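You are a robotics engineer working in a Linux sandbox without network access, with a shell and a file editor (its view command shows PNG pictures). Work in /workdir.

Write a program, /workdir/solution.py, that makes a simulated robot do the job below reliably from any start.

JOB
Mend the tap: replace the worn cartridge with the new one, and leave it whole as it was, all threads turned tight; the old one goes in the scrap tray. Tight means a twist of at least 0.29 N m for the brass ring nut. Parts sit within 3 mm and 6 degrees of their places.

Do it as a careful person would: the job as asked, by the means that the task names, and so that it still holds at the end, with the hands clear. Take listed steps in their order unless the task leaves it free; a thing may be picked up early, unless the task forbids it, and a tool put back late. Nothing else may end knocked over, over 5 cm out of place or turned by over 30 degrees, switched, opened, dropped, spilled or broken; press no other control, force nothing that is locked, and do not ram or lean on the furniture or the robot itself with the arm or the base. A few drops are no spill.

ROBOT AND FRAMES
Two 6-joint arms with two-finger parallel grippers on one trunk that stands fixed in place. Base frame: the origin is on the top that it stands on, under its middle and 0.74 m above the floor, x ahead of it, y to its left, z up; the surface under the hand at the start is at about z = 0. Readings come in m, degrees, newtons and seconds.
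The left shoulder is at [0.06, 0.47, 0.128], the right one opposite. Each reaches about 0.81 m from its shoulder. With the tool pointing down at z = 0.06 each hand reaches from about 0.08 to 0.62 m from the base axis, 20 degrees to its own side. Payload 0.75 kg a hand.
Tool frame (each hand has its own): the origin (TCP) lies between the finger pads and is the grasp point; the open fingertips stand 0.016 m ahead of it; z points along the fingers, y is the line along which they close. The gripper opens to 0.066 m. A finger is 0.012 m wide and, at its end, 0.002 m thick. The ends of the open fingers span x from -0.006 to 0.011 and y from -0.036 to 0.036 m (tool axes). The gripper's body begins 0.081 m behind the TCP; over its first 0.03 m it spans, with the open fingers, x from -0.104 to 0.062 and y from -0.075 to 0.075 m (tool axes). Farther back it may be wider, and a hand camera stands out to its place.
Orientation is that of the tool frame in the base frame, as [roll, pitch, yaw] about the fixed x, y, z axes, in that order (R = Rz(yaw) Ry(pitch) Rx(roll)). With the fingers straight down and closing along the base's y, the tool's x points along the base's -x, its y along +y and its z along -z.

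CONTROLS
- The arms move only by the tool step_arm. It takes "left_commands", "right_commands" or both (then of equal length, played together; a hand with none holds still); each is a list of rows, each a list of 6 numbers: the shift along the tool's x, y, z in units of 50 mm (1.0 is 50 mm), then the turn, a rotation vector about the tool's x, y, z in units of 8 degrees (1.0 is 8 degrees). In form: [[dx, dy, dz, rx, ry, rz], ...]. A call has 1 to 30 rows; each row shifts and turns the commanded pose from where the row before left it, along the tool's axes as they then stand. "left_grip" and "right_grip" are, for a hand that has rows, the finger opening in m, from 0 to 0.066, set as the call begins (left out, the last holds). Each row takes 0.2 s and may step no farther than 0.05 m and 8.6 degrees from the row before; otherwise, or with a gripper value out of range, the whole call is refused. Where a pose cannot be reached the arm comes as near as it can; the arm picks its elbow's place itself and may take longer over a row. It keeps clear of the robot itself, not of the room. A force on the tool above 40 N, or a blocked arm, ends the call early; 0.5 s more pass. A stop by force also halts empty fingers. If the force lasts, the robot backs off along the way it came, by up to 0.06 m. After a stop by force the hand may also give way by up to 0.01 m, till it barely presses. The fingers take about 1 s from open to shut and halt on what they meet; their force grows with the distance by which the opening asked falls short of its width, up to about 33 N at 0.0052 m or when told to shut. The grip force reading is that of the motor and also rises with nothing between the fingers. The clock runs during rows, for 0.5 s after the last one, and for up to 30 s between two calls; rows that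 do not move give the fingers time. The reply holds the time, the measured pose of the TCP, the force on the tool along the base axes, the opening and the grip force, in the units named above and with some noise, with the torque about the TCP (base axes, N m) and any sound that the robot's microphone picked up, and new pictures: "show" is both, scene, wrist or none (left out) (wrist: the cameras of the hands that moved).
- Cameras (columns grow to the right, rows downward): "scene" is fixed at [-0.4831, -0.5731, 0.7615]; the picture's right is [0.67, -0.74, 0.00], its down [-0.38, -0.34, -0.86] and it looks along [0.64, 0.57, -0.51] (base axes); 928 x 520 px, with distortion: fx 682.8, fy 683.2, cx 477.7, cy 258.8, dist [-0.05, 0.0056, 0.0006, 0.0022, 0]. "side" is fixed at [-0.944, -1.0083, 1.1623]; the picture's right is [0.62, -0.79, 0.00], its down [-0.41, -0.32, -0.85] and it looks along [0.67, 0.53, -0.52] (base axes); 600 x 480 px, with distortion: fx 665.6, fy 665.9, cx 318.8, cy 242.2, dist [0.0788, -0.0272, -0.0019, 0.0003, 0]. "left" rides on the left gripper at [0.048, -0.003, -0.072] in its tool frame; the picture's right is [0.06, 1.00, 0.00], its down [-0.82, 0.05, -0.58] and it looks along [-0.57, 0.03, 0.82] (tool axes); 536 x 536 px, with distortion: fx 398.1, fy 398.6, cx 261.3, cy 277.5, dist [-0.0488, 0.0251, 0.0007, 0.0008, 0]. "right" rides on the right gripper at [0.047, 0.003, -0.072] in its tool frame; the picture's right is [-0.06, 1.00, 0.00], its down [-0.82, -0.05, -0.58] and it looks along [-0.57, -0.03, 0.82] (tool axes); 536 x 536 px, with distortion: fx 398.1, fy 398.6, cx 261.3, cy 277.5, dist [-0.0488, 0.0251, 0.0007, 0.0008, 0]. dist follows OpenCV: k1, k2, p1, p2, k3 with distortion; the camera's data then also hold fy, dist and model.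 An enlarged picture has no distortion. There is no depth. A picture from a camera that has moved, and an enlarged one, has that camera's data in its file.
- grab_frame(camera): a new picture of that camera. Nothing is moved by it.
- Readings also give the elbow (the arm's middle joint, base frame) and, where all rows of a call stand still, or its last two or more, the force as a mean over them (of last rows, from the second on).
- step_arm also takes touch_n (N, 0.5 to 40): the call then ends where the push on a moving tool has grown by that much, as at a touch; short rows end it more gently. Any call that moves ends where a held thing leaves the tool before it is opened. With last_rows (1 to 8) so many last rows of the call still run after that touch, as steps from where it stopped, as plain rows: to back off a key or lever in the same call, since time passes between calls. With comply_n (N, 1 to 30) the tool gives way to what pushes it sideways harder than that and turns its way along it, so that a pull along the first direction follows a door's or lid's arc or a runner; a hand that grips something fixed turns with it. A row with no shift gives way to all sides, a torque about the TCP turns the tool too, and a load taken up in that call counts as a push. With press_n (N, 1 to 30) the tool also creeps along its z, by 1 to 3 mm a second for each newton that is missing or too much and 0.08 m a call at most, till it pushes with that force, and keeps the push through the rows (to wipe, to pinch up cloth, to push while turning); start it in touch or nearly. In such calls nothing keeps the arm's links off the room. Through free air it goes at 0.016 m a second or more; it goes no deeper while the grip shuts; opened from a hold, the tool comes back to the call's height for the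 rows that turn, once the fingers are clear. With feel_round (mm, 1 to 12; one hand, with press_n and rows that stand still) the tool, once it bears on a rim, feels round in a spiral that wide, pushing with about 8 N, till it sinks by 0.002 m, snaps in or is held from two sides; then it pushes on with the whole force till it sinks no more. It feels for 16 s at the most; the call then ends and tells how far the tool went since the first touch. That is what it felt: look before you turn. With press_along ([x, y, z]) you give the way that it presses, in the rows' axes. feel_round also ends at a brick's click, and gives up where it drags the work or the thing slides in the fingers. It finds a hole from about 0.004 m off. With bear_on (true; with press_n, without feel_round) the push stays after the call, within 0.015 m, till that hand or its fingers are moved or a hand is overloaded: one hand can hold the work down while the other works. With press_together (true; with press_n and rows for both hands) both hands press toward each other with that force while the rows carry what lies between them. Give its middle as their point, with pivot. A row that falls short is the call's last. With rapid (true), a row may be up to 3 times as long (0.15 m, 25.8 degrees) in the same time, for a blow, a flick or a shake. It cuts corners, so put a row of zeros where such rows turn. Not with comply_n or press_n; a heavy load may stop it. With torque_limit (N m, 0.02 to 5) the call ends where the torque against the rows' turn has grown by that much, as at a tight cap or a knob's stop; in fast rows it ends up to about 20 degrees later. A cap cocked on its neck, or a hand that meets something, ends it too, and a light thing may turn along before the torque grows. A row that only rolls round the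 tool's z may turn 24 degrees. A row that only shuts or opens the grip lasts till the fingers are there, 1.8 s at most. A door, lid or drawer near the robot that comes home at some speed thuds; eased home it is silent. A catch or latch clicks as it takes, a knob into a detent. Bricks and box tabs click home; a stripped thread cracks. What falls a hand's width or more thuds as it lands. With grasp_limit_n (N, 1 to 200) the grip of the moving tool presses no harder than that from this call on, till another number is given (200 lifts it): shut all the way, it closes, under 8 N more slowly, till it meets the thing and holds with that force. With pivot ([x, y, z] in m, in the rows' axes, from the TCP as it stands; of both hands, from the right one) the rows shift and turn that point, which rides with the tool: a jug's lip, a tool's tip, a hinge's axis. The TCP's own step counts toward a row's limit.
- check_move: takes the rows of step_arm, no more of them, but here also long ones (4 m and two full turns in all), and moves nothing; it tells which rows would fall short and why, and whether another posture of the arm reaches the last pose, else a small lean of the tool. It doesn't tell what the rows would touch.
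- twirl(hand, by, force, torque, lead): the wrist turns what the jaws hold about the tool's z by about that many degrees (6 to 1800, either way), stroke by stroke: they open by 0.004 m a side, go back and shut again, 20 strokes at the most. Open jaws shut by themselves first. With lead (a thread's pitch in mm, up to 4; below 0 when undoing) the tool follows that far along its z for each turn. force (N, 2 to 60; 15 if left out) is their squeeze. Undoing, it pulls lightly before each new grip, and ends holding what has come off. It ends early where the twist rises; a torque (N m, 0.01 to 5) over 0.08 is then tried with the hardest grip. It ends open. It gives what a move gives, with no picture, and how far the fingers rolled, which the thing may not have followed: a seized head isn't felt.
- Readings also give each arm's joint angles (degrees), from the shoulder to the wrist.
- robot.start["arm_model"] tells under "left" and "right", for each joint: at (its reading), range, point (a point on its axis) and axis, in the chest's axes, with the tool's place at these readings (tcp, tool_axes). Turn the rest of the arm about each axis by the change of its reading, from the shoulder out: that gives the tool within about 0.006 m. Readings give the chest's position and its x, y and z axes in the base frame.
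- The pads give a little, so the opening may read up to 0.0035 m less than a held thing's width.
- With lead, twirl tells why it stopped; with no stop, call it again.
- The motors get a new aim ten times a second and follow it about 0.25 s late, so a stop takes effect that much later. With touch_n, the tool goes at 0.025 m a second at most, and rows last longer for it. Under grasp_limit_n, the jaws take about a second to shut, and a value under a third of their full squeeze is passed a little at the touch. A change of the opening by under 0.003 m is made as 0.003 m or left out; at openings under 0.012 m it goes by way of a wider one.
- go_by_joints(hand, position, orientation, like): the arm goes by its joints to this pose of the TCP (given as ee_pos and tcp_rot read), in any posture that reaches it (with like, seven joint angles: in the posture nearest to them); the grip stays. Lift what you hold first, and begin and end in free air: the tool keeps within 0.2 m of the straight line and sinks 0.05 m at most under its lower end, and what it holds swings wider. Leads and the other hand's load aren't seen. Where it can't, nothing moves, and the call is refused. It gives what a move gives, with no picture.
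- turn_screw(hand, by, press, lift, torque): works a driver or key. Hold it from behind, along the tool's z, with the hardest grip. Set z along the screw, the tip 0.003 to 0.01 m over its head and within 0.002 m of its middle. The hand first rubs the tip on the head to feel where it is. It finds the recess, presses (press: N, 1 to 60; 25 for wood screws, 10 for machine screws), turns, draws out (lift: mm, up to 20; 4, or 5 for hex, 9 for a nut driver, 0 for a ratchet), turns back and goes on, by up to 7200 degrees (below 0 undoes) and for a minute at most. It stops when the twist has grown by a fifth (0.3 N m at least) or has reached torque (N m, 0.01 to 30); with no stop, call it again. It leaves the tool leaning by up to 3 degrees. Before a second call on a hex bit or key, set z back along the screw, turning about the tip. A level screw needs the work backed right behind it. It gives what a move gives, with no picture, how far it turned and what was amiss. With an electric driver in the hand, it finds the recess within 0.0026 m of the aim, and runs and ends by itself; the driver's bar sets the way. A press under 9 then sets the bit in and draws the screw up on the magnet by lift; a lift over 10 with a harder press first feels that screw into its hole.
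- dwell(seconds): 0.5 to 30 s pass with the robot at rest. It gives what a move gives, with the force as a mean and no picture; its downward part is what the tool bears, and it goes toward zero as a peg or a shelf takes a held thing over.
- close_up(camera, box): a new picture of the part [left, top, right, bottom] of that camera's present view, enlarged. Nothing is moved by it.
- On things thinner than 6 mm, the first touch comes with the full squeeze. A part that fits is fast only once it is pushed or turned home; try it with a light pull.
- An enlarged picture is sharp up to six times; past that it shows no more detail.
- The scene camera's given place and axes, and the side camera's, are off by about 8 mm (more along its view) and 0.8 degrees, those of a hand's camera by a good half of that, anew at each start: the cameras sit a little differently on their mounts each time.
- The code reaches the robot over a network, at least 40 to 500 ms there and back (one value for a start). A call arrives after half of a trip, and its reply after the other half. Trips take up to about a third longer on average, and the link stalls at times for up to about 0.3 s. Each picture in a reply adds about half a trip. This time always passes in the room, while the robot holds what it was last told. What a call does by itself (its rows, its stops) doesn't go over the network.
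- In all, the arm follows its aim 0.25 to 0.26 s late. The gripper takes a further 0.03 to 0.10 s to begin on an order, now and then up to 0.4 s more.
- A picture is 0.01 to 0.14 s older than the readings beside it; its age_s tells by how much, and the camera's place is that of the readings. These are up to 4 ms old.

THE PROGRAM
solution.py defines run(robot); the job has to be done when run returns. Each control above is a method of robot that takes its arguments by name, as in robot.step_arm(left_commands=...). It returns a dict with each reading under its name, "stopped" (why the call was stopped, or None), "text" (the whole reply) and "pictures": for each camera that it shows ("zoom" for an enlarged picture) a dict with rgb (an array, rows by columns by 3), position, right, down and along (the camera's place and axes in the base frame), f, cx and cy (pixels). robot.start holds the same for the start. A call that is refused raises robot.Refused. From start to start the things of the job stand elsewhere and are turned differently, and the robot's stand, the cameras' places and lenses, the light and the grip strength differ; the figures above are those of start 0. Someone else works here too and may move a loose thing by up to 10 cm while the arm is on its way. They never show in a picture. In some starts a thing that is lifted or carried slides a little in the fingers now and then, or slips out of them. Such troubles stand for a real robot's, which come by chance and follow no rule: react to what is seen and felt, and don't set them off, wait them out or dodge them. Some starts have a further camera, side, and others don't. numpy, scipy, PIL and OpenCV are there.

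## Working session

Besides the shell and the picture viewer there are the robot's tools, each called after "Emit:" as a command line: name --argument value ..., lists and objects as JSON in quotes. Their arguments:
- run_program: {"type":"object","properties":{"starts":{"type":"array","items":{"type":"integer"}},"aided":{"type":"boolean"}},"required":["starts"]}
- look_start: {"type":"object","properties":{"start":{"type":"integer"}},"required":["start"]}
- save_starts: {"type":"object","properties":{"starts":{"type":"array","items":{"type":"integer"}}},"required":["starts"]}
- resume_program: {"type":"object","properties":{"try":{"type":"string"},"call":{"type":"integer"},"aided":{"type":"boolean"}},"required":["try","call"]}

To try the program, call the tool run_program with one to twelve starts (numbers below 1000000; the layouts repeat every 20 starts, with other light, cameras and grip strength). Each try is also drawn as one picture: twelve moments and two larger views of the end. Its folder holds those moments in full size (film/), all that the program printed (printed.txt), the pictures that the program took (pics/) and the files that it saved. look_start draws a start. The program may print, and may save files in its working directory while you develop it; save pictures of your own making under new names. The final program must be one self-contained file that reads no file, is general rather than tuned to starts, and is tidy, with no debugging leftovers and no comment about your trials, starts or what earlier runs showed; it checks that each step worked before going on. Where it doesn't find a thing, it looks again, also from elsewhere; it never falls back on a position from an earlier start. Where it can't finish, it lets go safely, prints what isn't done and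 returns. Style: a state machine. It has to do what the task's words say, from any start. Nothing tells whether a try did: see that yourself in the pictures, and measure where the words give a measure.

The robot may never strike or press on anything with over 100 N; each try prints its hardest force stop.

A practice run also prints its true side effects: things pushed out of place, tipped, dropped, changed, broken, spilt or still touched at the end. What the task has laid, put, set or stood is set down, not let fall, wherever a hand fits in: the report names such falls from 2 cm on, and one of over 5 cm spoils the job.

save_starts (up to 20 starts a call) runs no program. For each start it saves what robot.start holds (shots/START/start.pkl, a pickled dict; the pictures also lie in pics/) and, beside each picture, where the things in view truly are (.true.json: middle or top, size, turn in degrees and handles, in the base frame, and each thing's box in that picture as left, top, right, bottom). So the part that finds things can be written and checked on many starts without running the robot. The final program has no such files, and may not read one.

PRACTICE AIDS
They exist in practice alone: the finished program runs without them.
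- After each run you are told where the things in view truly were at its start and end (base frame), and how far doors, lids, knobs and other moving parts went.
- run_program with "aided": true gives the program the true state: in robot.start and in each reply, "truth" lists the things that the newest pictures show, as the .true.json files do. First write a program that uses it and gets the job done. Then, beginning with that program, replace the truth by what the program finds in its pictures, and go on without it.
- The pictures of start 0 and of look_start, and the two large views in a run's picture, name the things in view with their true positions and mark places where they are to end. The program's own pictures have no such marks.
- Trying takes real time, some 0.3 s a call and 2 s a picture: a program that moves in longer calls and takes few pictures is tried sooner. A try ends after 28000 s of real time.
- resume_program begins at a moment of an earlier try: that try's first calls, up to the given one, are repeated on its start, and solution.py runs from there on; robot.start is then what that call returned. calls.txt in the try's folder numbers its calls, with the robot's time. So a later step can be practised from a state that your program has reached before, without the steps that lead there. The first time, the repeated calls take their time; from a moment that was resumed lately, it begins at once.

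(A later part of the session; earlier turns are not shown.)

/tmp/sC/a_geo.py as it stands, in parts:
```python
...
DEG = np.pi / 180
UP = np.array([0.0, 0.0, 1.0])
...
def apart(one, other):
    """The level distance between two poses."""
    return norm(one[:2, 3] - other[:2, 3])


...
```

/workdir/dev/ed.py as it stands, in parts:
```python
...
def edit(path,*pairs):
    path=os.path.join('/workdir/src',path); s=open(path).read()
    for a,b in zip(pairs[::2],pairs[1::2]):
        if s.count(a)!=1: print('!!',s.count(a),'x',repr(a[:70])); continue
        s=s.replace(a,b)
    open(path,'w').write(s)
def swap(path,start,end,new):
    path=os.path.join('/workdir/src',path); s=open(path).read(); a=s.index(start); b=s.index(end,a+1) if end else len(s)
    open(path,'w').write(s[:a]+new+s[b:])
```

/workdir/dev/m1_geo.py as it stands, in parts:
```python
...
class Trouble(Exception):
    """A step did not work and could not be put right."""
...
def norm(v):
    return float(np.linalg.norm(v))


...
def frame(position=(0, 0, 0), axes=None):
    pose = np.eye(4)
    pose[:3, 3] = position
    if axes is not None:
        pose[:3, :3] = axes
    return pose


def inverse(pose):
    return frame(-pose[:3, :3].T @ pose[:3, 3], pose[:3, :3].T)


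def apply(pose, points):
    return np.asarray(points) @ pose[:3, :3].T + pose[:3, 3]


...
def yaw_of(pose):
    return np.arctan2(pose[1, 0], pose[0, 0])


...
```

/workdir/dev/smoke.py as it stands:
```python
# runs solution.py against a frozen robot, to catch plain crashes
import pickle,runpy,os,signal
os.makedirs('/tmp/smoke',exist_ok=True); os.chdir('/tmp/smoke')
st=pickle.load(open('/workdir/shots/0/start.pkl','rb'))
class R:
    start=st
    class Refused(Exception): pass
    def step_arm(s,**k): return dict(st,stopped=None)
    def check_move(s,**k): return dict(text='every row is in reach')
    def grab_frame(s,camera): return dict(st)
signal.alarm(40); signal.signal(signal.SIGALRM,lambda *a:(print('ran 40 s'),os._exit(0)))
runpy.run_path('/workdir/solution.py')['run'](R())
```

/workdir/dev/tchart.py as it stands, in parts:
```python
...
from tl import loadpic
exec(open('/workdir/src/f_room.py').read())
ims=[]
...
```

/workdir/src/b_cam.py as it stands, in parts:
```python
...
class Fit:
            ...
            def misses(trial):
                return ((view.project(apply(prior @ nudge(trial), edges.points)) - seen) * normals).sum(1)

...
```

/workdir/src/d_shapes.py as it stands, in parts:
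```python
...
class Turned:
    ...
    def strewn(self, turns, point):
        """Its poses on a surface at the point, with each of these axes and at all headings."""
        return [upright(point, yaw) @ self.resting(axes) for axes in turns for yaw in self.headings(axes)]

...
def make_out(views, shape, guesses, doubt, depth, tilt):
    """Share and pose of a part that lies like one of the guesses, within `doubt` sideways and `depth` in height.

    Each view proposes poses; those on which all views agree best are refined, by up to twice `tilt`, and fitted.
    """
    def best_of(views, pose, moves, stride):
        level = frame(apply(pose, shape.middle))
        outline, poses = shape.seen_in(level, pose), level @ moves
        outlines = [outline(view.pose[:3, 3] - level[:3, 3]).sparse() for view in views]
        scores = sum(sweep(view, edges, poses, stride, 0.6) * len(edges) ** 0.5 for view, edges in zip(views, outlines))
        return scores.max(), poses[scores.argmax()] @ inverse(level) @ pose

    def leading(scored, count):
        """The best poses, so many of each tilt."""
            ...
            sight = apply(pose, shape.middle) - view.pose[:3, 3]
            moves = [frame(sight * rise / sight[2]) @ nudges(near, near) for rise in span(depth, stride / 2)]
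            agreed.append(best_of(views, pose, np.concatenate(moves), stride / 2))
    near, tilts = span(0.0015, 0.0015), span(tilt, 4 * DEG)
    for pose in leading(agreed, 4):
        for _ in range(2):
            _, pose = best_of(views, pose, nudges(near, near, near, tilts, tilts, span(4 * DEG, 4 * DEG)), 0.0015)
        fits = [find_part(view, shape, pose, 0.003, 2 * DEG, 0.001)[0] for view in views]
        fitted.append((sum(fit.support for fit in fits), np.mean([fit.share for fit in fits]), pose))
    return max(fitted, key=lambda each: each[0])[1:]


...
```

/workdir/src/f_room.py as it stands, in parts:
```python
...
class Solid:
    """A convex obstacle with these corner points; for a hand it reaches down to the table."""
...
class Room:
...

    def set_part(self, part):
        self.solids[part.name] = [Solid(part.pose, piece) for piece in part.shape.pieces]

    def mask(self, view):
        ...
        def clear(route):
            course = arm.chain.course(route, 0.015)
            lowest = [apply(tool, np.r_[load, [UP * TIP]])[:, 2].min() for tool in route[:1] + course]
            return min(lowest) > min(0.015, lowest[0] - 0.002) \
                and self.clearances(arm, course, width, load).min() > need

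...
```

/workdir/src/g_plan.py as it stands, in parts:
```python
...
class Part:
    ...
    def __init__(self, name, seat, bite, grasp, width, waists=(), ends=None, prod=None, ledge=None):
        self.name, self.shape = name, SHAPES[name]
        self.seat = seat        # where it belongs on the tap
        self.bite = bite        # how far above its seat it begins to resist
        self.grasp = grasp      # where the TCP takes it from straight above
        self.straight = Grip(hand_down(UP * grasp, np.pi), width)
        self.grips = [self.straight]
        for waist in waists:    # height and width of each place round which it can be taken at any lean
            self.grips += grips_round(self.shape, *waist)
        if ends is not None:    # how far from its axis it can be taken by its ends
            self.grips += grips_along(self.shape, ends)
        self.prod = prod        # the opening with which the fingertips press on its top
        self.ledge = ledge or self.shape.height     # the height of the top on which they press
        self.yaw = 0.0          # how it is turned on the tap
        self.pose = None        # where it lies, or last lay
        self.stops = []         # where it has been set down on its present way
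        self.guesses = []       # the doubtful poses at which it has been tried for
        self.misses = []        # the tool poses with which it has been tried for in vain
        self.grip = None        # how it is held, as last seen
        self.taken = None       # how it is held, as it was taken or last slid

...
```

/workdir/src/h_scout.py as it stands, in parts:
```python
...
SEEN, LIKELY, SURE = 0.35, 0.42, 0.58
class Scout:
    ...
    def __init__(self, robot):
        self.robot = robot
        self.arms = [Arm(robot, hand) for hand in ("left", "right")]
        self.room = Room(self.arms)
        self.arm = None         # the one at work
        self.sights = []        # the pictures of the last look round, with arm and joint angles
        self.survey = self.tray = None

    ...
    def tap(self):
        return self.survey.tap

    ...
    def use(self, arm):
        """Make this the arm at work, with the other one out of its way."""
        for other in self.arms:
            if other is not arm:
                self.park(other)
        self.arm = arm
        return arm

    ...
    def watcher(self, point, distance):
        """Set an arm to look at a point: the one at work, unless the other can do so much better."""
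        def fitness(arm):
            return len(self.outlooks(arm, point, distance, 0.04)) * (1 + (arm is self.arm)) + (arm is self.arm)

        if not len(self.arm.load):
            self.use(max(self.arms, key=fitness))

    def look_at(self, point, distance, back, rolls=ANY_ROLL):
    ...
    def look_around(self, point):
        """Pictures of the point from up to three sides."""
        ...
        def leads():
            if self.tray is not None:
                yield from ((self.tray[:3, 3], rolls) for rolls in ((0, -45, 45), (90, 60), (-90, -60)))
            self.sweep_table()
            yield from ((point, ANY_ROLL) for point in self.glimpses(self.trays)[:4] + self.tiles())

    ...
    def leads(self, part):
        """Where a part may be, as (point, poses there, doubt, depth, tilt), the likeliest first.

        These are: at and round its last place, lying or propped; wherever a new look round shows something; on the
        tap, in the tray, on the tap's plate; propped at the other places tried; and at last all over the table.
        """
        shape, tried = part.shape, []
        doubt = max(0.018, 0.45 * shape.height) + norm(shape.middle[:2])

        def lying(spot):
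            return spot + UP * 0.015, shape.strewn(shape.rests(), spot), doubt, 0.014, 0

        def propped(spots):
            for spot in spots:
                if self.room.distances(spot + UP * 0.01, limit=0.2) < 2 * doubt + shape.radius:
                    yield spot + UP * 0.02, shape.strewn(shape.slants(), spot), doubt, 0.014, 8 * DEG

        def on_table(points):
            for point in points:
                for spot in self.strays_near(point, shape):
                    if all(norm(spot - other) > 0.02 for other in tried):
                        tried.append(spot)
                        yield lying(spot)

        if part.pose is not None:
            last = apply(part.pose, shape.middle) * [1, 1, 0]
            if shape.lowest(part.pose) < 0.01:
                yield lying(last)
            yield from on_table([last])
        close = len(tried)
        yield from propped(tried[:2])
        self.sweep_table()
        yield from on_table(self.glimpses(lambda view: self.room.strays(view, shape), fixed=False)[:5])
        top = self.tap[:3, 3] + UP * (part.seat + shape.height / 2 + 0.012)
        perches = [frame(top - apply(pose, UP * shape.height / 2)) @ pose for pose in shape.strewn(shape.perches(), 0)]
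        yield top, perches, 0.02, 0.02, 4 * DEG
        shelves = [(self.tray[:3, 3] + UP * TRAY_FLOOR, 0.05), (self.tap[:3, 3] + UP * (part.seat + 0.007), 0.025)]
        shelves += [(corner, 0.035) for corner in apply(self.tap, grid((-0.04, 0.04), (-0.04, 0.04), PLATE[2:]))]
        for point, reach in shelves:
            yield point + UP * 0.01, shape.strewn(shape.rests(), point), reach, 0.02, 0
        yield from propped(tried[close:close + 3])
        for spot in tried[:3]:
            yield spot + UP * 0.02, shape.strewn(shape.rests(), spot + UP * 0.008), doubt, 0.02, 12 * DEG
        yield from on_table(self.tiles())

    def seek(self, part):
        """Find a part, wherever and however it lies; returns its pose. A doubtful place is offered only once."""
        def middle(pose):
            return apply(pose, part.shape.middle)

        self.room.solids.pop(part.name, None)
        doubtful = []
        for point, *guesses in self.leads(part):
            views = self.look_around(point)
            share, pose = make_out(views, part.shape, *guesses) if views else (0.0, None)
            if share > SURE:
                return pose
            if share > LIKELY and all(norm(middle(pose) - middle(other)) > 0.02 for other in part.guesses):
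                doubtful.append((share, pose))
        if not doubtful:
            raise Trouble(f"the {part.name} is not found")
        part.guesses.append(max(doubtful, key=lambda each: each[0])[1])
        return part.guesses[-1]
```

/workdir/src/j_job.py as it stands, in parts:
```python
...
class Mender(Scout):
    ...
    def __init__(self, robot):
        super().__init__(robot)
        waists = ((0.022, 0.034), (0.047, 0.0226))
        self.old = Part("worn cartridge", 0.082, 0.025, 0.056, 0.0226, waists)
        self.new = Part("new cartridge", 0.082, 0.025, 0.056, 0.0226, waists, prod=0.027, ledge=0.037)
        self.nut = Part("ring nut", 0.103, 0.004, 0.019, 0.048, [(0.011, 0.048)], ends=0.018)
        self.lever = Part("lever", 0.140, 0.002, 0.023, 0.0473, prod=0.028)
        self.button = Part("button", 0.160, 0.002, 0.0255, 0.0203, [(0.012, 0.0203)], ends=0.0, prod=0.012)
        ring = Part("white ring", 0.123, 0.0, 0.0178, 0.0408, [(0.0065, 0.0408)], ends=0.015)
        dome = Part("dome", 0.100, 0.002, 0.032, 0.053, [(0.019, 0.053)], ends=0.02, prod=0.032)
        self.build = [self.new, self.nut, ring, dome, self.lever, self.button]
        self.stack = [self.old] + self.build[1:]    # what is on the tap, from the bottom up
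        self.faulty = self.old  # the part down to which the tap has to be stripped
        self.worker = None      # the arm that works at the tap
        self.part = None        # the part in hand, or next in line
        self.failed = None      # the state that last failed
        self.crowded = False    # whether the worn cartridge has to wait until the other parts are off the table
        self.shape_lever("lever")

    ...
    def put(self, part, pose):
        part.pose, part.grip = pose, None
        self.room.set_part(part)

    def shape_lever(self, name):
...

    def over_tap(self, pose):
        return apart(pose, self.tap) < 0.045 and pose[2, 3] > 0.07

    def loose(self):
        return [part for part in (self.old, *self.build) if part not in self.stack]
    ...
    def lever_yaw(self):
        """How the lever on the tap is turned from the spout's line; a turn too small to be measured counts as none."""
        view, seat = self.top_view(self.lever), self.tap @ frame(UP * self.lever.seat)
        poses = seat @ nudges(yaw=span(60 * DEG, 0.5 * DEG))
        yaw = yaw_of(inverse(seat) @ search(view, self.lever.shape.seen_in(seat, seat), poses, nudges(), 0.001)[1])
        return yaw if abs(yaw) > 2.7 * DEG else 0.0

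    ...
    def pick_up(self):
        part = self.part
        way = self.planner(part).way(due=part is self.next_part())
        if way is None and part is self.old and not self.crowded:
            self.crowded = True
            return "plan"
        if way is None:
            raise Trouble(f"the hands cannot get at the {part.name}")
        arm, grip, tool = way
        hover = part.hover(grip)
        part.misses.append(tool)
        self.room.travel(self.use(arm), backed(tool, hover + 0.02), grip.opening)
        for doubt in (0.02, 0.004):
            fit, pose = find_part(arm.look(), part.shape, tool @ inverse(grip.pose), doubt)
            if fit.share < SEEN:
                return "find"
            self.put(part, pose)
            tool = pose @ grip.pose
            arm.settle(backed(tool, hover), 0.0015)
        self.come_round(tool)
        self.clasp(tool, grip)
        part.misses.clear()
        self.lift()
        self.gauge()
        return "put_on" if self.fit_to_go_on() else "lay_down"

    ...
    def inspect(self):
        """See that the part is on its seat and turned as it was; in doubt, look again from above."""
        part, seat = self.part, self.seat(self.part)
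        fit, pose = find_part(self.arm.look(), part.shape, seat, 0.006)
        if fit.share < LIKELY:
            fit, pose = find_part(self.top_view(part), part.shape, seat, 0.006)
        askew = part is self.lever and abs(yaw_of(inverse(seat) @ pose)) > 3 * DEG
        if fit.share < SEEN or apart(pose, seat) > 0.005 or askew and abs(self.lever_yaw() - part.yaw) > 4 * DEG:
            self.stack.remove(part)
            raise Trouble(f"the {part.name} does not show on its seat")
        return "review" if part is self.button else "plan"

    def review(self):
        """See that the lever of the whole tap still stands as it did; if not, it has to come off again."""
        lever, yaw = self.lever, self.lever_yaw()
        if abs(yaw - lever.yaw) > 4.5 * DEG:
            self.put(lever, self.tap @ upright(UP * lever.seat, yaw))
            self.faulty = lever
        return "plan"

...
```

```bash
cd /workdir; cat src/c_arm.py; sed -n 1,60p src/a_geo.py
```

```text
# ---------------------------------------------------------------- arms

JOINTS = [0, 1, 3, 4, 5, 6]
STICTION = np.array([0.10, 0.58, 0.38, 0.15, 0.22, 0.12]) * DEG   # half width of each joint's dead band
STIFFNESS = np.array([100.0, 250.0, 280.0, 150.0, 250.0, 10.6])   # N m / rad
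LINK_MASSES = (0.8, 0.65, 0.7)
OPEN = 0.066
STILL = [0.0] * 6
NO_POINTS = np.zeros((0, 3))

# Spread of what is calibrated per arm: six joint offsets and three joint compliances.
ARM_SPREAD = np.r_[np.array([1, 2, 3, 3, 3, 7]) * DEG, np.array([0.3, 0.6, 1.5]) * DEG]

# Points on the fingers' rail, the camera's bracket and the wrist, in the tool frame.
HAND_BODY = np.r_[grid(span(0.035, 0.0175), span(0.078, 0.016), (-0.075,)),
                  grid(span(0.035, 0.035), span(0.078, 0.02), (-0.13,)),
                  grid(np.linspace(-0.115, 0.065, 12), span(0.03, 0.015), (-0.068,)),
                  grid(np.linspace(-0.115, 0.065, 10), span(0.03, 0.03), (-0.15,)),
                  grid((0.04, 0.065), span(0.03, 0.015), (-0.058,)), grid((-0.04, 0.04), (-0.04, 0.04), (-0.2,))]


def rows_through(poses):
    """The command rows that lead from pose to pose."""
    return [(step_of(inverse(a) @ b) / np.repeat([0.05, 8 * DEG], 3)).tolist() for a, b in zip(poses, poses[1:])]


class Chain:
    """Kinematics of one arm."""

    def __init__(self, start, hand):
        model = start["arm_model"][hand]
        chest = frame(start["chest position"], rigid(np.array(start["chest axes"]).T))
        self.home = np.array(model["at"])[JOINTS] * DEG
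        self.limits = np.array(model["range"])[JOINTS] * DEG
        self.points = apply(chest, np.array(model["point"])[JOINTS])
        self.axes = unit(np.array(model["axis"])[JOINTS] @ chest[:3, :3].T)
        self.tool = chest @ frame(model["tcp"], rigid(np.array(model["tool_axes"]).T))
        self.sense = -np.sign(self.axes[0, 2])      # the two arms are mirror images
        self.shoulder = self.points[1]
        self.hand_length = norm(self.tool[:3, 3] - self.points[4])
        self.length = norm(self.points[2] - self.points[1]) + norm(self.points[4] - self.points[2])

    def links(self, q):
        pose, points, axes = np.eye(4), [], []
        for point, axis, swing in zip(self.points, self.axes, turn(self.axes * (q - self.home)[:, None])):
            points.append(apply(pose, point))
            axes.append(pose[:3, :3] @ axis)
            pose = pose @ frame(point - swing @ point, swing)
        return pose @ self.tool, np.array(points), np.array(axes)

    def pose(self, q):
        return self.links(q)[0]

    def rates(self, q):
        pose, points, axes = self.links(q)
        return np.r_[np.cross(axes, pose[:3, 3] - points).T, axes.T]

    def joints(self, target, q):
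        for _ in range(30):
            pose = self.pose(q)
            miss = np.r_[target[:3, 3] - pose[:3, 3], turn_of(target[:3, :3] @ pose[:3, :3].T)]
            if norm(miss) < 1e-5:
                break
            rates = self.rates(q)
            step = np.linalg.solve(rates.T @ rates + 1e-5 * np.eye(6), rates.T @ miss)
            q = q + step / max(1.0, norm(step) / 0.4)
        return q

    def weight(self, q):
        """Gravity's torque on each joint."""
        pose, points, axes = self.links(q)
        middles = (0.3 * points[1] + 0.7 * points[2], (points[2] + points[4]) / 2, (points[4] + pose[:3, 3]) / 2)
        torque = np.zeros(6)
        for last, mass, middle in zip((1, 2, 4), LINK_MASSES, middles):
            share = (axes * np.cross(middle - points, -9.81 * mass * UP)).sum(1)
            torque[:last + 1] += share[:last + 1]
        return torque

    def wrist(self, tool):
        """Where the wrist is, from the shoulder."""
        return tool[:3, 3] - self.hand_length * tool[:3, 2] - self.shoulder

    def stretch(self, tool):
        return norm(self.wrist(tool)) / self.length

    def bearing(self, point):
        return np.arctan2(point[1] - self.shoulder[1], point[0] - self.shoulder[0])

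    def roll(self, tool):
        """About the angle of the last joint."""
        return wrap(heading_of(tool) - self.bearing(tool[:3, 3]))

    def posture(self, tool):
        """Rough joint angles for the pose, with the elbow up."""
        return np.array([-self.sense * self.bearing(tool[:3, 3]), 0.3, 1.3, 0, 1.5, self.sense * self.roll(tool)])

    def forearm(self, tool):
        """Points under the forearm."""
        wrist = self.wrist(tool)
        bend = self.length / 2 * np.sqrt(max(1 - self.stretch(tool) ** 2, 0))
        elbow = wrist / 2 + bend * unit(UP - unit(wrist) * unit(wrist)[2])
        return self.shoulder - 0.04 * UP + np.linspace(wrist, elbow, 10)

    def drawn_in(self, tool, stretch=0.95):
        """The pose, shifted level toward the shoulder until the arm is stretched no more than that."""
        wrist = self.wrist(tool)
        excess = norm(wrist[:2]) - np.sqrt(max((stretch * self.length) ** 2 - wrist[2] ** 2, 0.04))
        return frame(-unit(wrist * [1, 1, 0]) * max(excess, 0)) @ tool

    def course(self, stops, stride):
        """Poses from stop to stop, swinging round the shoulder and rolling the way that the last joint can."""
        def split(tool):
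            bearing, roll = self.bearing(tool[:3, 3]), self.roll(tool)
            return np.array([bearing, roll]), inverse(upright(self.shoulder, bearing)) @ tool @ upright(0, roll)

        poses = []
        for (first, start), (last, end) in zip(map(split, stops), map(split, stops[1:])):
            gap, (swing, spin) = step_of(inverse(start) @ end), last - first
            length = np.hypot(norm(gap[:3]), swing * max(start[0, 3], end[0, 3]))
            count = int(max(length / stride, (norm(gap[3:]) + abs(swing + spin)) / (7.5 * DEG))) + 1
            for share in np.arange(1, count + 1) / count:
                bearing, roll = first + share * (last - first)
                poses.append(upright(self.shoulder, bearing) @ between(start, end, share) @ upright(0, -roll))
        return poses


class Arm:
    """One arm with its camera, driven in the true frame: its readings are corrected by the calibration."""

    def __init__(self, robot, hand):
        self.robot, self.hand = robot, hand
        self.chain = Chain(robot.start, hand)
        self.errors = np.zeros(len(ARM_SPREAD))
        self.heard, self.drag = "", None
        self.load = NO_POINTS       # corner points of what it holds, in the tool frame
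        self.read(robot.start)
        self.mount = inverse(self.reading) @ View(robot.start["pictures"][hand]).pose
        self.found_mount = None
        self.aim = self.q.copy()
        self.droop = np.zeros(6)

    def read(self, reply):
        angles = np.array(reply[self.hand + "_tcp_rot"]) * DEG
        self.reading = frame(reply[self.hand + "_ee_pos"], Rotation.from_euler("xyz", angles).as_matrix())
        self.q = self.chain.joints(self.reading, np.array(reply[self.hand + "_joint angles"])[JOINTS] * DEG)
        self.width = reply[self.hand + "_width"]
        self.force = reply.get(self.hand + "_mean force", reply[self.hand + "_ft_force"])[2]
        self.twist = reply[self.hand + "_torque"][2]
        self.heard += "".join(line for line in reply["text"].splitlines() if line.startswith("heard"))
        return reply

    def look(self):
        view = View(self.robot.grab_frame(camera=self.hand)["pictures"][self.hand])
        if self.found_mount is None:
            view.pose = self.mount
            self.found_mount = find_mount(view, np.eye(4), self.width)
            if self.found_mount is not None:
                self.mount = self.found_mount
        view.pose = self.pose @ self.mount
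        hide_fingers(view, self.mount, self.width)
        return view

    @staticmethod
    def bend(errors, weight):
        return errors[:6] + np.r_[0, errors[6], errors[7], 0, errors[8], 0] * weight

    def pose_at(self, q):
        return self.chain.pose(q + self.bend(self.errors, self.chain.weight(q)))

    @property
    def pose(self):
        return self.pose_at(self.q)

    def joints_for(self, target, near):
        bend = self.bend(self.errors, self.chain.weight(near))
        true = self.chain.joints(target, near + bend)
        for _ in range(2):
            bend = self.bend(self.errors, self.chain.weight(true - bend))
        return true - bend

    def reaches(self, tool):
        if self.chain.stretch(tool) > 0.97 or norm(self.chain.wrist(tool)[:2]) < 0.16:
            return False
        q = self.joints_for(tool, self.chain.posture(tool))
        return (abs(q - self.chain.limits.mean(1)) < np.diff(self.chain.limits).ravel() / 2 - 4 * DEG).all() \
            and abs(q[3]) < 70 * DEG and q[4] > 15 * DEG and self.folds(q)

    def folds(self, q):
        """Whether the arm stays clear of itself; where the hand comes close to the base, the robot is asked."""
        body = apply(self.chain.pose(q), HAND_BODY) - self.chain.shoulder
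        if q[2] < 135 * DEG or np.linalg.norm(body[:, :2], axis=1).min() > 0.115:
            return True
        poses = [self.chain.pose(each) for each in np.linspace(self.aim, q + np.eye(6)[2] * 1.5 * DEG, 7)]
        try:
            return "short" not in self.robot.check_move(**{self.hand + "_commands": rows_through(poses)})["text"]
        except self.robot.Refused:
            return False

    def neutral(self, q):
        """The aim at which no joint at q strains against its friction."""
        return q - self.chain.weight(q) * np.array([0, 0.18, 0.17, 0, 0, 0]) * DEG + self.droop

    def send(self, aims, grip=None, hold=0, **options):
        """Play joint aims as rows; says whether a torque limit ended them early."""
        rows, last, short = [], self.chain.pose(self.aim), False
        for aim in aims:
            goal = self.chain.pose(aim)
            step = step_of(inverse(last) @ goal)
            count = int(max(norm(step[:3]) / 0.048, norm(step[3:]) / (8.4 * DEG))) + 1
            rows += rows_through([between(last, goal, i / count) for i in range(count + 1)])
            last = goal
        rows += [STILL] * hold
        if grip is not None:
            options[self.hand + "_grip"] = float(grip)
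        for first in range(0, len(rows), 30):
            options[self.hand + "_commands"] = rows[first:first + 30]
            try:
                reply = self.read(self.robot.step_arm(**options))
            except self.robot.Refused as refusal:
                raise Trouble(f"a move of the {self.hand} arm was refused: {refusal}") from None
            if reply["stopped"]:
                self.forget_aim()
                if "torque_limit" in options:
                    return True
                raise Trouble(f"the {self.hand} arm was stopped: {reply['stopped']}")
            short = short or "out of reach" in reply["text"]
        if short:
            self.forget_aim()
        elif len(aims):
            self.aim = aims[-1]
        return False

    def forget_aim(self):
        self.droop = np.zeros(6)
        self.aim = self.neutral(self.q)

    def move(self, *targets, stride=0.025, force=None, hold=1, **options):
        """Drive through the targets, leading each joint by its dead band.

        `force` is an upward force that the hand bears in a contact; the joints are aimed so that it does not bend
        the arm off its course. In free air, how far each joint droops is learnt instead.
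        """
        start, q, side, aims = self.q, self.q, np.zeros(6), []
        for pose in self.chain.course([self.pose, *targets], stride):
            before, q = q, self.joints_for(pose, q)
            side = np.clip(side + (q - before) / (0.12 * DEG), -1, 1)
            aims.append(self.neutral(q) + side * STICTION - (force or 0) * self.chain.rates(q)[2] / STIFFNESS)
        self.send(aims, hold=hold, **options)
        if force is not None:
            return
        self.drag, lag = None, self.aim - self.neutral(self.q)
        if abs(lag).max() > 4 * DEG:
            self.forget_aim()
        else:
            moved = (abs(self.q - start) > 0.15 * DEG) & (abs(side) > 0.9)
            self.droop += np.where(moved, 0.6 * (lag - side * STICTION), lag - np.clip(lag, -STICTION, STICTION))

    def settle(self, target, within=0.0006, ahead=0.0):
        """Correct, in free air, until the point `ahead` of the TCP is where it is at the target, or at last nearly."""
        for slack in [0.0] * 7 + [0.001, 0.001, 0.002, 0.003, 0.004, 0.004]:
            pose = self.pose
            gap = apply(pose, UP * ahead) - apply(target, UP * ahead)
            angle = norm(turn_of(target[:3, :3] @ pose[:3, :3].T))
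            if max(norm(gap[:2]), abs(gap[2]) - 0.0005) < within + slack and (slack or angle < 0.6 * DEG):
                return
            self.move(target, stride=0.01)
        raise Trouble(f"the {self.hand} hand does not get to its place")

    def push(self, target, limit, sound=None, stride=0.003):
        """Feel straight up or down to the target; ends early at the sound, or held up by `limit` newtons.

        The first step down after free air tells how much of the force reading is the joints' own drag.
        Returns the distance left.
        """
        def left():
            return way * (target[2, 3] - self.pose[2, 3])

        way = np.sign(target[2, 3] - self.pose[2, 3])
        effort = 0.0 if self.drag is None else max(-way * self.force - self.drag - 4, 0.0)
        for _ in range(int(2 * left() / stride) + 30):
            before = left()
            if before < 0.0006 or sound and sound in self.heard:
                break
            self.move(raised(target, -way * max(before - stride, -0.001)), force=-way * effort, hold=2)
            if self.drag is None:
                self.drag = min(self.force, 8.0) if way < 0 else 3.0
            resistance, stalled = max(-way * self.force - self.drag, 0.0), before - left() < 0.2 * stride
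            if stalled and (resistance >= limit or effort >= limit + 4) or resistance > limit + 9:
                break
            effort = min(max(resistance, effort + 1.0 if stalled else 0.0), effort + 2.5)
        return left()

    def ease(self, target):
        """Take the strain off what the hand bears on, at its present height, and line up with the target."""
        for _ in range(2):
            self.move(at_height(target, self.pose[2, 3]), force=0.0)
        self.relax()

    def relax(self):
        self.send([self.neutral(self.q)])

    def spin(self, angle, pace, **options):
        """Turn the last joint, anticlockwise from above, by `pace` a row; says whether a torque limit ended it."""
        count, whole = int(np.ceil(abs(angle) / pace)), np.eye(6)[5] * self.chain.sense * angle
        return self.send([self.aim + whole * (i + 1) / count for i in range(count)], **options)

    def grip(self, opening):
        self.send([], grip=opening, hold=5)


"""Mend the tap: strip it, scrap the worn cartridge, fit the new one and build it up again.

Each arm is calibrated against the tap with its hand camera. Things are located by fitting their outlines to the
pictures, contacts are made by feel, and a state machine (`Mender`) strings the steps together.
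"""

from collections import Counter
from contextlib import suppress
from functools import lru_cache
from itertools import islice
from typing import NamedTuple

import cv2
import numpy as np
from scipy.optimize import least_squares
from scipy.spatial import ConvexHull
from scipy.spatial.transform import Rotation

DEG = np.pi / 180
UP = np.array([0.0, 0.0, 1.0])


class Trouble(Exception):
    """A step did not work."""


# ---------------------------------------------------------------- poses (4 x 4 matrices)

def unit(v):
    return v / (np.linalg.norm(v, axis=-1, keepdims=True) + 1e-15)


def norm(v):
    return float(np.linalg.norm(v))


def turn(rotvec):
    return Rotation.from_rotvec(rotvec).as_matrix()


def turn_of(matrix):
    return Rotation.from_matrix(matrix).as_rotvec()


def wrap(angle):
    return (angle + np.pi) % (2 * np.pi) - np.pi


def frame(position=(0, 0, 0), axes=None):
    pose = np.eye(4)
    pose[:3, 3] = position
    if axes is not None:
        pose[:3, :3] = axes
    return pose


def inverse(pose):
    return frame(-pose[:3, :3].T @ pose[:3, 3], pose[:3, :3].T)
```

```bash
cd /workdir; PYTHONPATH=/workdir/dev python3 - <<'EOF'
from ed import *
edit('f_room.py',
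'''    def set_part(self, part):
        self.solids[part.name] = [Solid(part.pose, piece) for piece in part.shape.pieces]
''','''    def set_part(self, part, pose):
        self.solids[part.name] = [Solid(pose, piece) for piece in part.shape.pieces]
''')
edit('d_shapes.py',
'''        fitted.append((sum(fit.support for fit in fits), np.mean([fit.share for fit in fits]), pose))
''','''        weight = min(1.0, np.mean([fit.length for fit in fits]) / (7 * shape.radius))
        fitted.append((sum(fit.support for fit in fits), weight * np.mean([fit.share for fit in fits]), pose))
''',
'''    Each view proposes poses; those on which all views agree best are refined, by up to twice `tilt`, and fitted.
''','''    Each view proposes poses; those on which all views agree best are refined, by up to twice `tilt`, and fitted.
    The share of a short outline counts for less, since chance edges bear it out too easily.
''')
edit('h_scout.py',
'''        self.arm = None         # the one at work
''','''        self.arm = None         # the one at work
        self.worker = None      # the one that works at the tap
''',
'''    @staticmethod
    def lookout(arm, swing):''','''    def over_tap(self, pose, within=0.045):
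        return apart(pose, self.tap) < within and pose[2, 3] > 0.07

    @staticmethod
    def lookout(arm, swing):''',
'''        """Set an arm to look at a point: the one at work, unless the other can do so much better."""
''','''        """Set an arm to look at a point: at the tap the worker, else the one at work or a much fitter one."""
''',
'''            self.use(max(self.arms, key=fitness))
''','''            self.use(self.worker if self.over_tap(frame(point)) else max(self.arms, key=fitness))
''',
'''        These are: at and round its last place, lying or propped; wherever a new look round shows something; on the
        tap, in the tray, on the tap's plate; propped at the other places tried; and at last all over the table.
''','''        These are: at and round its last place, lying or propped; wherever a new look round shows something; in the
        tray, on the tap's plate; propped at the other places tried; and at last all over the table. The tap's top
        comes after the look round, or first of all if the part was last over it.
''',
'''        def propped(spots):''','''        def perched():
            top = self.tap[:3, 3] + UP * (part.seat + shape.height / 2 + 0.012)
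            poses = shape.strewn(shape.perches(), 0)
            return top, [frame(top - apply(pose, UP * shape.height / 2)) @ pose for pose in poses], 0.02, 0.02, 4 * DEG

        def propped(spots):''',
'''        if part.pose is not None:
            last =''','''        aloft = part.pose is not None and self.over_tap(part.pose, 0.07)
        if aloft:
            yield perched()
        if part.pose is not None:
            last =''',
'''        top = self.tap[:3, 3] + UP * (part.seat + shape.height / 2 + 0.012)
        perches = [frame(top - apply(pose, UP * shape.height / 2)) @ pose for pose in shape.strewn(shape.perches(), 0)]
        yield top, perches, 0.02, 0.02, 4 * DEG
''','''        if not aloft:
            yield perched()
''')
swap('h_scout.py','    def seek(self, part):',None,'''    def seek(self, part):
        """Find a part, wherever and however it lies; returns its pose.

        A doubtful place is offered only once, and one that has twice been offered in vain only for want of another.
        """
        def offers(pose):
            middle = part.shape.middle
            return sum(norm(apply(pose, middle) - apply(other, middle)) < 0.02 for other in part.guesses)

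        self.room.solids.pop(part.name, None)
        found = []
        for point, *guesses in self.leads(part):
            views = self.look_around(point)
            share, pose = make_out(views, part.shape, *guesses) if views else (0.0, None)
            if share > SURE and offers(pose) < 2:
                found = [(share, pose)]
                break
            if share > SURE or share > LIKELY and not offers(pose):
                found.append((share, pose))
                if self.over_tap(pose):
                    self.room.set_part(part, pose)
        if not found:
            raise Trouble(f"the {part.name} is not found")
        part.guesses.append(min(found, key=lambda each: (offers(each[1]), -each[0]))[1])
        return part.guesses[-1]


''')
edit('g_plan.py','''        self.guesses = []       # the doubtful poses at which it has been tried for
''','''        self.guesses = []       # the poses at which it has been found since it was last in hand
''')
edit('j_job.py',
'''        self.worker = None      # the arm that works at the tap
''','',
'''        self.room.set_part(part)
''','''        self.room.set_part(part, pose)
''',
'''    def over_tap(self, pose):
        return apart(pose, self.tap) < 0.045 and pose[2, 3] > 0.07

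''','',
'''        part.misses.clear()
''','''        part.misses.clear()
        part.guesses.clear()
''',
'''        """See that the part is on its seat and turned as it was; in doubt, look again from above."""
''','''        """See that the part is on its seat; in doubt, look again from above."""
''',
'''        askew = part is self.lever and abs(yaw_of(inverse(seat) @ pose)) > 3 * DEG
        if fit.share < SEEN or apart(pose, seat) > 0.005 or askew and abs(self.lever_yaw() - part.yaw) > 4 * DEG:
            self.stack.remove(part)
            raise Trouble(f"the {part.name} does not show on its seat")
        return "review" if part is self.button else "plan"
''','''        if fit.share < SEEN or apart(pose, seat) > 0.005:
            self.stack.remove(part)
            raise Trouble(f"the {part.name} does not show on its seat")
        askew = part is self.lever and abs(yaw_of(inverse(seat) @ pose)) > 3 * DEG
        return "review" if askew or part is self.button else "plan"
''',
'''        """See that the lever of the whole tap still stands as it did; if not, it has to come off again."""
''','''        """See that the lever stands as it did; if not, it has to come off again."""
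''')
EOF
grep -n "set_part" dev/*.py src/*.py; tail -c 200 src/h_scout.py | cat -A | tail -5; head -3 src/j_job.py; awk 'length>120' src/[a-y]_*.py; src/mk.sh; python3 dev/smoke.py; cat dev/tslant.py | head -40; cat dev/verdict.py
```

```text
src/f_room.py:83:    def set_part(self, part, pose):
src/h_scout.py:224:                    self.room.set_part(part, pose)
src/j_job.py:53:        self.room.set_part(part, pose)
            raise Trouble(f"the {part.name} is not found")$
        part.guesses.append(min(found, key=lambda each: (offers(each[1]), -each[0]))[1])$
        return part.guesses[-1]$
$
$
# ---------------------------------------------------------------- the job

NUT_PITCH = 0.00133
2566 ../solution.py
import sys,time; sys.path.insert(0,'/workdir/dev')
from show import *
np.set_printoptions(precision=1,suppress=True)
ims=[]; out={}
for run,ns,spot in (('049_start65',(100,101),(0.1835,0.3687)),('049_start316',(38,39),None),('049_start65',(138,139),(0.1835,0.3687))):
    R=load(run); E=[R[n-1] for n in ns]; sh=SHAPES[E[0]['part']]
    T=[t for t in E[0]['truth'] if t['name']=='tap lever'][0]
    if spot is None: spot=(-0.045,0.335)
    spot=np.r_[spot,0]; doubt=max(0.018,0.45*sh.height)+norm(sh.middle[:2])
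    t=time.time(); s,P=make_out([V(e) for e in E],sh,sh.strewn(sh.slants(),spot),doubt,0.014,8*DEG)
    print(run,E[0]['part'],'%.2f'%s,apply(P,sh.middle)*1e3,tilt_of(P)/DEG,'low',sh.lowest(P)*1e3,T['centre'],T['tilt'],'%.0fs'%(time.time()-t),flush=True)
    ims+=[draw(e,pose=P) for e in E]; out[run]=P
sheet(ims,'/tmp/a.png',cols=3,size=600); pickle.dump(out,open('/tmp/slant.pkl','wb'))
# verdict.py first-run : last true heights of all parts, and margins from the log
import sys,glob,pickle,re
for d in sorted(glob.glob('/workdir/runs/*_start*')):
    n=d.split('/')[-1]
    if not int(sys.argv[1])<=int(n[:3])<=int(sys.argv[-1] if len(sys.argv)>2 else 999): continue
    T={}
    for e in pickle.load(open(d+'/rec.pkl','rb')):
        for t in e['truth'] or []:
            if 'centre' in t: T[t['name']]=t
    L=open(d+'/log.txt').read(); S=re.split(r'\n(?=== )',L)
    z=lambda k:next(('%.0f'%(t['foot_top_z'][0]*1e3) for m,t in T.items() if k in m),'-')
    tw=[re.findall(r'spin (\S+) \S+ T (\S+)',s) for s in S if s.startswith('== tighten')]
    tw=['%.2f-%.2f(%d)'%(abs(float(t[-1][1])),abs(float(t[0][1])),len(t)) for t in tw if t]
    ins=[re.findall(r'part#\d+ (\S+)',s)[0] for s in S if s.startswith('== inspect')]
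    po=[(s.split()[2][0]+str(s.count('held#'))+('' if 'snap' in s.replace("'snap', 0","") or s.split()[2] in('ring','white','new') else '!')) for s in S if s.startswith('== put_on')]
    F=max(abs(float(x)) for x in re.findall(r' F (\S+)',L))
    print(n,'z',*[z(k) for k in('worn','new c','ring nut','white','dome','tap lever','button')],'| twist',*tw,'| inspect',*ins,'| put',*po,'| Fmax %.0f'%F,'home',sum(s.startswith('== press_home') for s in S))
```

```bash
cd /workdir; cp -r src keep/src_051; timeout 550 python3 dev/tslant.py
```

```text
049_start65 lever 0.67 [176.1 373.6  46. ] 116.90449087279484 low -0.8446883930410265 [0.168, 0.382, 0.058] 115 31s
049_start316 lever 0.61 [-51.9 335.9  22.6] 156.23159281829686 low -5.105780135375423 [-0.05, 0.35, 0.035] 152 28s
049_start65 lever 0.49 [176.4 374.   44. ] 116.40909808032039 low -2.40090892760933 [0.168, 0.382, 0.057] 116 28s
```

Emit:
run_program --starts '[65,316,336,66,222,75,227]' --aided true

```text
start 65: the program ran to its end; ended at 2826 s after 1330 calls; force stops 0; side effects: none; picture: runs/051_start65/film.png
truly, at the start (base frame, m): new cartridge middle [0.134, 0.126, 0.038], turned -129.0 degrees; chrome dome middle [0.27, 0.15, 0.12], turned -90.0 degrees; tap lever middle [0.233, 0.15, 0.157], turned -90.0 degrees; red index button middle [0.27, 0.15, 0.168], turned -90.0 degrees; scrap tray top [0.342, -0.087, 0.004], turned -85.0 degrees; tap leaflet middle [0.467, 0.474, 0.133], turned -96.0 degrees
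truly, at the end (base frame, m): chrome dome middle [0.27, 0.15, 0.12], turned -93.0 degrees; tap lever middle [0.233, 0.15, 0.157], turned -89.0 degrees; red index button middle [0.27, 0.15, 0.168], turned -94.0 degrees; worn cartridge middle [0.342, -0.089, 0.042], turned 38.0 degrees; scrap tray top [0.342, -0.087, 0.004], turned -85.0 degrees; tap leaflet middle [0.467, 0.474, 0.133], turned -96.0 degrees
lay_down: the left arm was stopped: stopped in row 28 (left hand): the held thing left the tool; the commanded pose is now the measured one
lay_down: the right arm was stopped: stopped in row 4 (right hand): the held thing left the tool; the commanded pose is now the measured one
pick_up: the fingers do not have the worn cartridge
The ring nut is tight at 0.49 N m.
pick_up: the hands cannot get at the worn cartridge
The tap is mended and the worn cartridge is in the scrap tray.

start 316: the program ran to its end; ended at 1368 s after 710 calls; force stops 0; side effects: none; picture: runs/051_start316/film.png
truly, at the start (base frame, m): new cartridge middle [0.088, 0.007, 0.038], turned 142.0 degrees; chrome dome middle [0.07, 0.15, 0.12], turned -90.0 degrees; tap lever middle [0.033, 0.15, 0.157], turned -90.0 degrees; red index button middle [0.07, 0.15, 0.168], turned -90.0 degrees; scrap tray top [0.12, -0.144, 0.004], turned -83.0 degrees; tap leaflet middle [0.311, 0.277, 0.133], turned -80.0 degrees
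truly, at the end (base frame, m): new cartridge middle [0.07, 0.15, 0.12], turned 52.0 degrees; chrome dome middle [0.07, 0.15, 0.12], turned -83.0 degrees; tap lever middle [0.033, 0.151, 0.157], turned -92.0 degrees; red index button middle [0.07, 0.15, 0.168], turned -104.0 degrees; worn cartridge middle [0.12, -0.148, 0.042], turned -104.0 degrees; scrap tray top [0.12, -0.144, 0.004], turned -83.0 degrees; tap leaflet middle [0.311, 0.277, 0.133], turned -80.0 degrees
lay_down: the left arm was stopped: stopped in row 1 (left hand): the held thing left the tool; the commanded pose is now the measured one
lay_down: the left arm was stopped: stopped in row 18 (left hand): the held thing left the tool; the commanded pose is now the measured one
The ring nut is tight at 0.53 N m.
The tap is mended and the worn cartridge is in the scrap tray.

start 336: the program ran to its end; ended at 1248 s after 715 calls; force stops 0; side effects: none; picture: runs/051_start336/film.png
truly, at the start (base frame, m): new cartridge middle [0.088, 0.007, 0.038], turned 142.0 degrees; chrome dome middle [0.07, 0.15, 0.12], turned -90.0 degrees; tap lever middle [0.033, 0.15, 0.157], turned -90.0 degrees; red index button middle [0.07, 0.15, 0.168], turned -90.0 degrees; tap leaflet middle [0.311, 0.277, 0.133], turned -80.0 degrees
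truly, at the end (base frame, m): new cartridge middle [0.07, 0.15, 0.12], turned 49.0 degrees; chrome dome middle [0.07, 0.15, 0.12], turned 125.0 degrees; tap lever middle [0.033, 0.15, 0.157], turned -90.0 degrees; red index button middle [0.07, 0.15, 0.168], turned -91.0 degrees; worn cartridge middle [0.119, -0.147, 0.042], turned -104.0 degrees; tap leaflet middle [0.311, 0.277, 0.133], turned -80.0 degrees
lay_down: the left arm was stopped: stopped in row 30 (left hand): the held thing left the tool; the commanded pose is now the measured one
The ring nut is tight at 0.58 N m.
The tap is mended and the worn cartridge is in the scrap tray.

start 66: the program ran to its end; ended at 1143 s after 728 calls; force stops 0; side effects: none; picture: runs/051_start66/film.png
truly, at the start (base frame, m): new cartridge middle [0.239, -0.045, 0.038], turned -59.0 degrees; chrome dome middle [0.27, 0.15, 0.12], turned -90.0 degrees; tap lever middle [0.233, 0.15, 0.157], turned -90.0 degrees; red index button middle [0.27, 0.15, 0.168], turned -90.0 degrees; scrap tray top [0.198, -0.177, 0.004], turned -121.0 degrees; tap leaflet middle [0.479, 0.378, 0.133], turned -70.0 degrees; scrap tray middle [0.198, -0.177, 0.015], turned -121.0 degrees
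truly, at the end (base frame, m): new cartridge middle [0.27, 0.15, 0.12], turned -53.0 degrees; chrome dome middle [0.27, 0.15, 0.12], turned -91.0 degrees; tap lever middle [0.233, 0.15, 0.157], turned -90.0 degrees; red index button middle [0.27, 0.15, 0.168], turned -93.0 degrees; worn cartridge middle [0.194, -0.187, 0.042], turned -148.0 degrees; scrap tray top [0.198, -0.176, 0.004], turned -121.0 degrees; tap leaflet middle [0.479, 0.378, 0.133], turned -70.0 degrees; scrap tray middle [0.198, -0.176, 0.015], turned -121.0 degrees
The ring nut is tight at 0.50 N m.
The tap is mended and the worn cartridge is in the scrap tray.

start 222: the program ran to its end; ended at 1314 s after 857 calls; force stops 0; side effects: none; picture: runs/051_start222/film.png
truly, at the start (base frame, m): new cartridge middle [0.397, -0.054, 0.038], turned -160.0 degrees; chrome dome middle [0.27, 0.05, 0.12], turned -90.0 degrees; tap lever middle [0.233, 0.05, 0.157], turned -90.0 degrees; red index button middle [0.27, 0.05, 0.168], turned -90.0 degrees; scrap tray top [0.163, -0.151, 0.004], turned -65.0 degrees; scrap tray middle [0.163, -0.151, 0.015], turned -65.0 degrees; tap leaflet middle [0.449, 0.35, 0.133], turned -98.0 degrees
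truly, at the end (base frame, m): chrome dome middle [0.27, 0.05, 0.12], turned -91.0 degrees; tap lever middle [0.233, 0.05, 0.157], turned -90.0 degrees; red index button middle [0.27, 0.05, 0.168], turned -91.0 degrees; worn cartridge middle [0.164, -0.157, 0.042], turned -153.0 degrees; scrap tray top [0.163, -0.151, 0.004], turned -65.0 degrees; tap leaflet middle [0.449, 0.35, 0.133], turned -98.0 degrees
The ring nut is tight at 0.54 N m.
The tap is mended and the worn cartridge is in the scrap tray.

start 75: the program ran to its end; ended at 1529 s after 808 calls; force stops 0; side effects: none; picture: runs/051_start75/film.png
truly, at the start (base frame, m): new cartridge middle [0.453, 0.035, 0.038], turned 141.0 degrees; chrome dome middle [0.32, 0.1, 0.12], turned -90.0 degrees; tap lever middle [0.283, 0.1, 0.157], turned -90.0 degrees; red index button middle [0.32, 0.1, 0.168], turned -90.0 degrees; scrap tray top [0.307, -0.134, 0.004], turned -70.0 degrees; scrap tray middle [0.307, -0.134, 0.015], turned -70.0 degrees; tap leaflet middle [0.454, 0.386, 0.133], turned -74.0 degrees
truly, at the end (base frame, m): new cartridge middle [0.32, 0.1, 0.12], turned -25.0 degrees; chrome dome middle [0.32, 0.1, 0.12], turned 43.0 degrees; tap lever middle [0.283, 0.1, 0.157], turned -90.0 degrees; red index button middle [0.32, 0.1, 0.168], turned -89.0 degrees; worn cartridge middle [0.305, -0.135, 0.042], turned -120.0 degrees; scrap tray top [0.307, -0.134, 0.004], turned -70.0 degrees; tap leaflet middle [0.454, 0.386, 0.133], turned -74.0 degrees
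The ring nut is tight at 0.54 N m.
The tap is mended and the worn cartridge is in the scrap tray.

start 227: the program ran to its end; ended at 1328 s after 782 calls; force stops 0; side effects: none; picture: runs/051_start227/film.png
truly, at the start (base frame, m): new cartridge middle [0.264, -0.049, 0.038], turned 7.0 degrees; chrome dome middle [0.27, 0.15, 0.12], turned -90.0 degrees; tap lever middle [0.233, 0.15, 0.157], turned -90.0 degrees; red index button middle [0.27, 0.15, 0.168], turned -90.0 degrees; scrap tray top [0.118, -0.162, 0.004], turned -105.0 degrees; scrap tray middle [0.118, -0.162, 0.015], turned -105.0 degrees; tap leaflet middle [0.55, 0.36, 0.133], turned -74.0 degrees
truly, at the end (base frame, m): new cartridge middle [0.27, 0.15, 0.12], turned 19.0 degrees; chrome dome middle [0.27, 0.15, 0.12], turned -91.0 degrees; tap lever middle [0.233, 0.15, 0.157], turned -90.0 degrees; red index button middle [0.27, 0.15, 0.168], turned -95.0 degrees; worn cartridge middle [0.12, -0.165, 0.042], turned -106.0 degrees; scrap tray top [0.118, -0.162, 0.004], turned -105.0 degrees; tap leaflet middle [0.55, 0.36, 0.133], turned -74.0 degrees
The ring nut is tight at 0.53 N m.
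The tap is mended and the worn cartridge is in the scrap tray.
```

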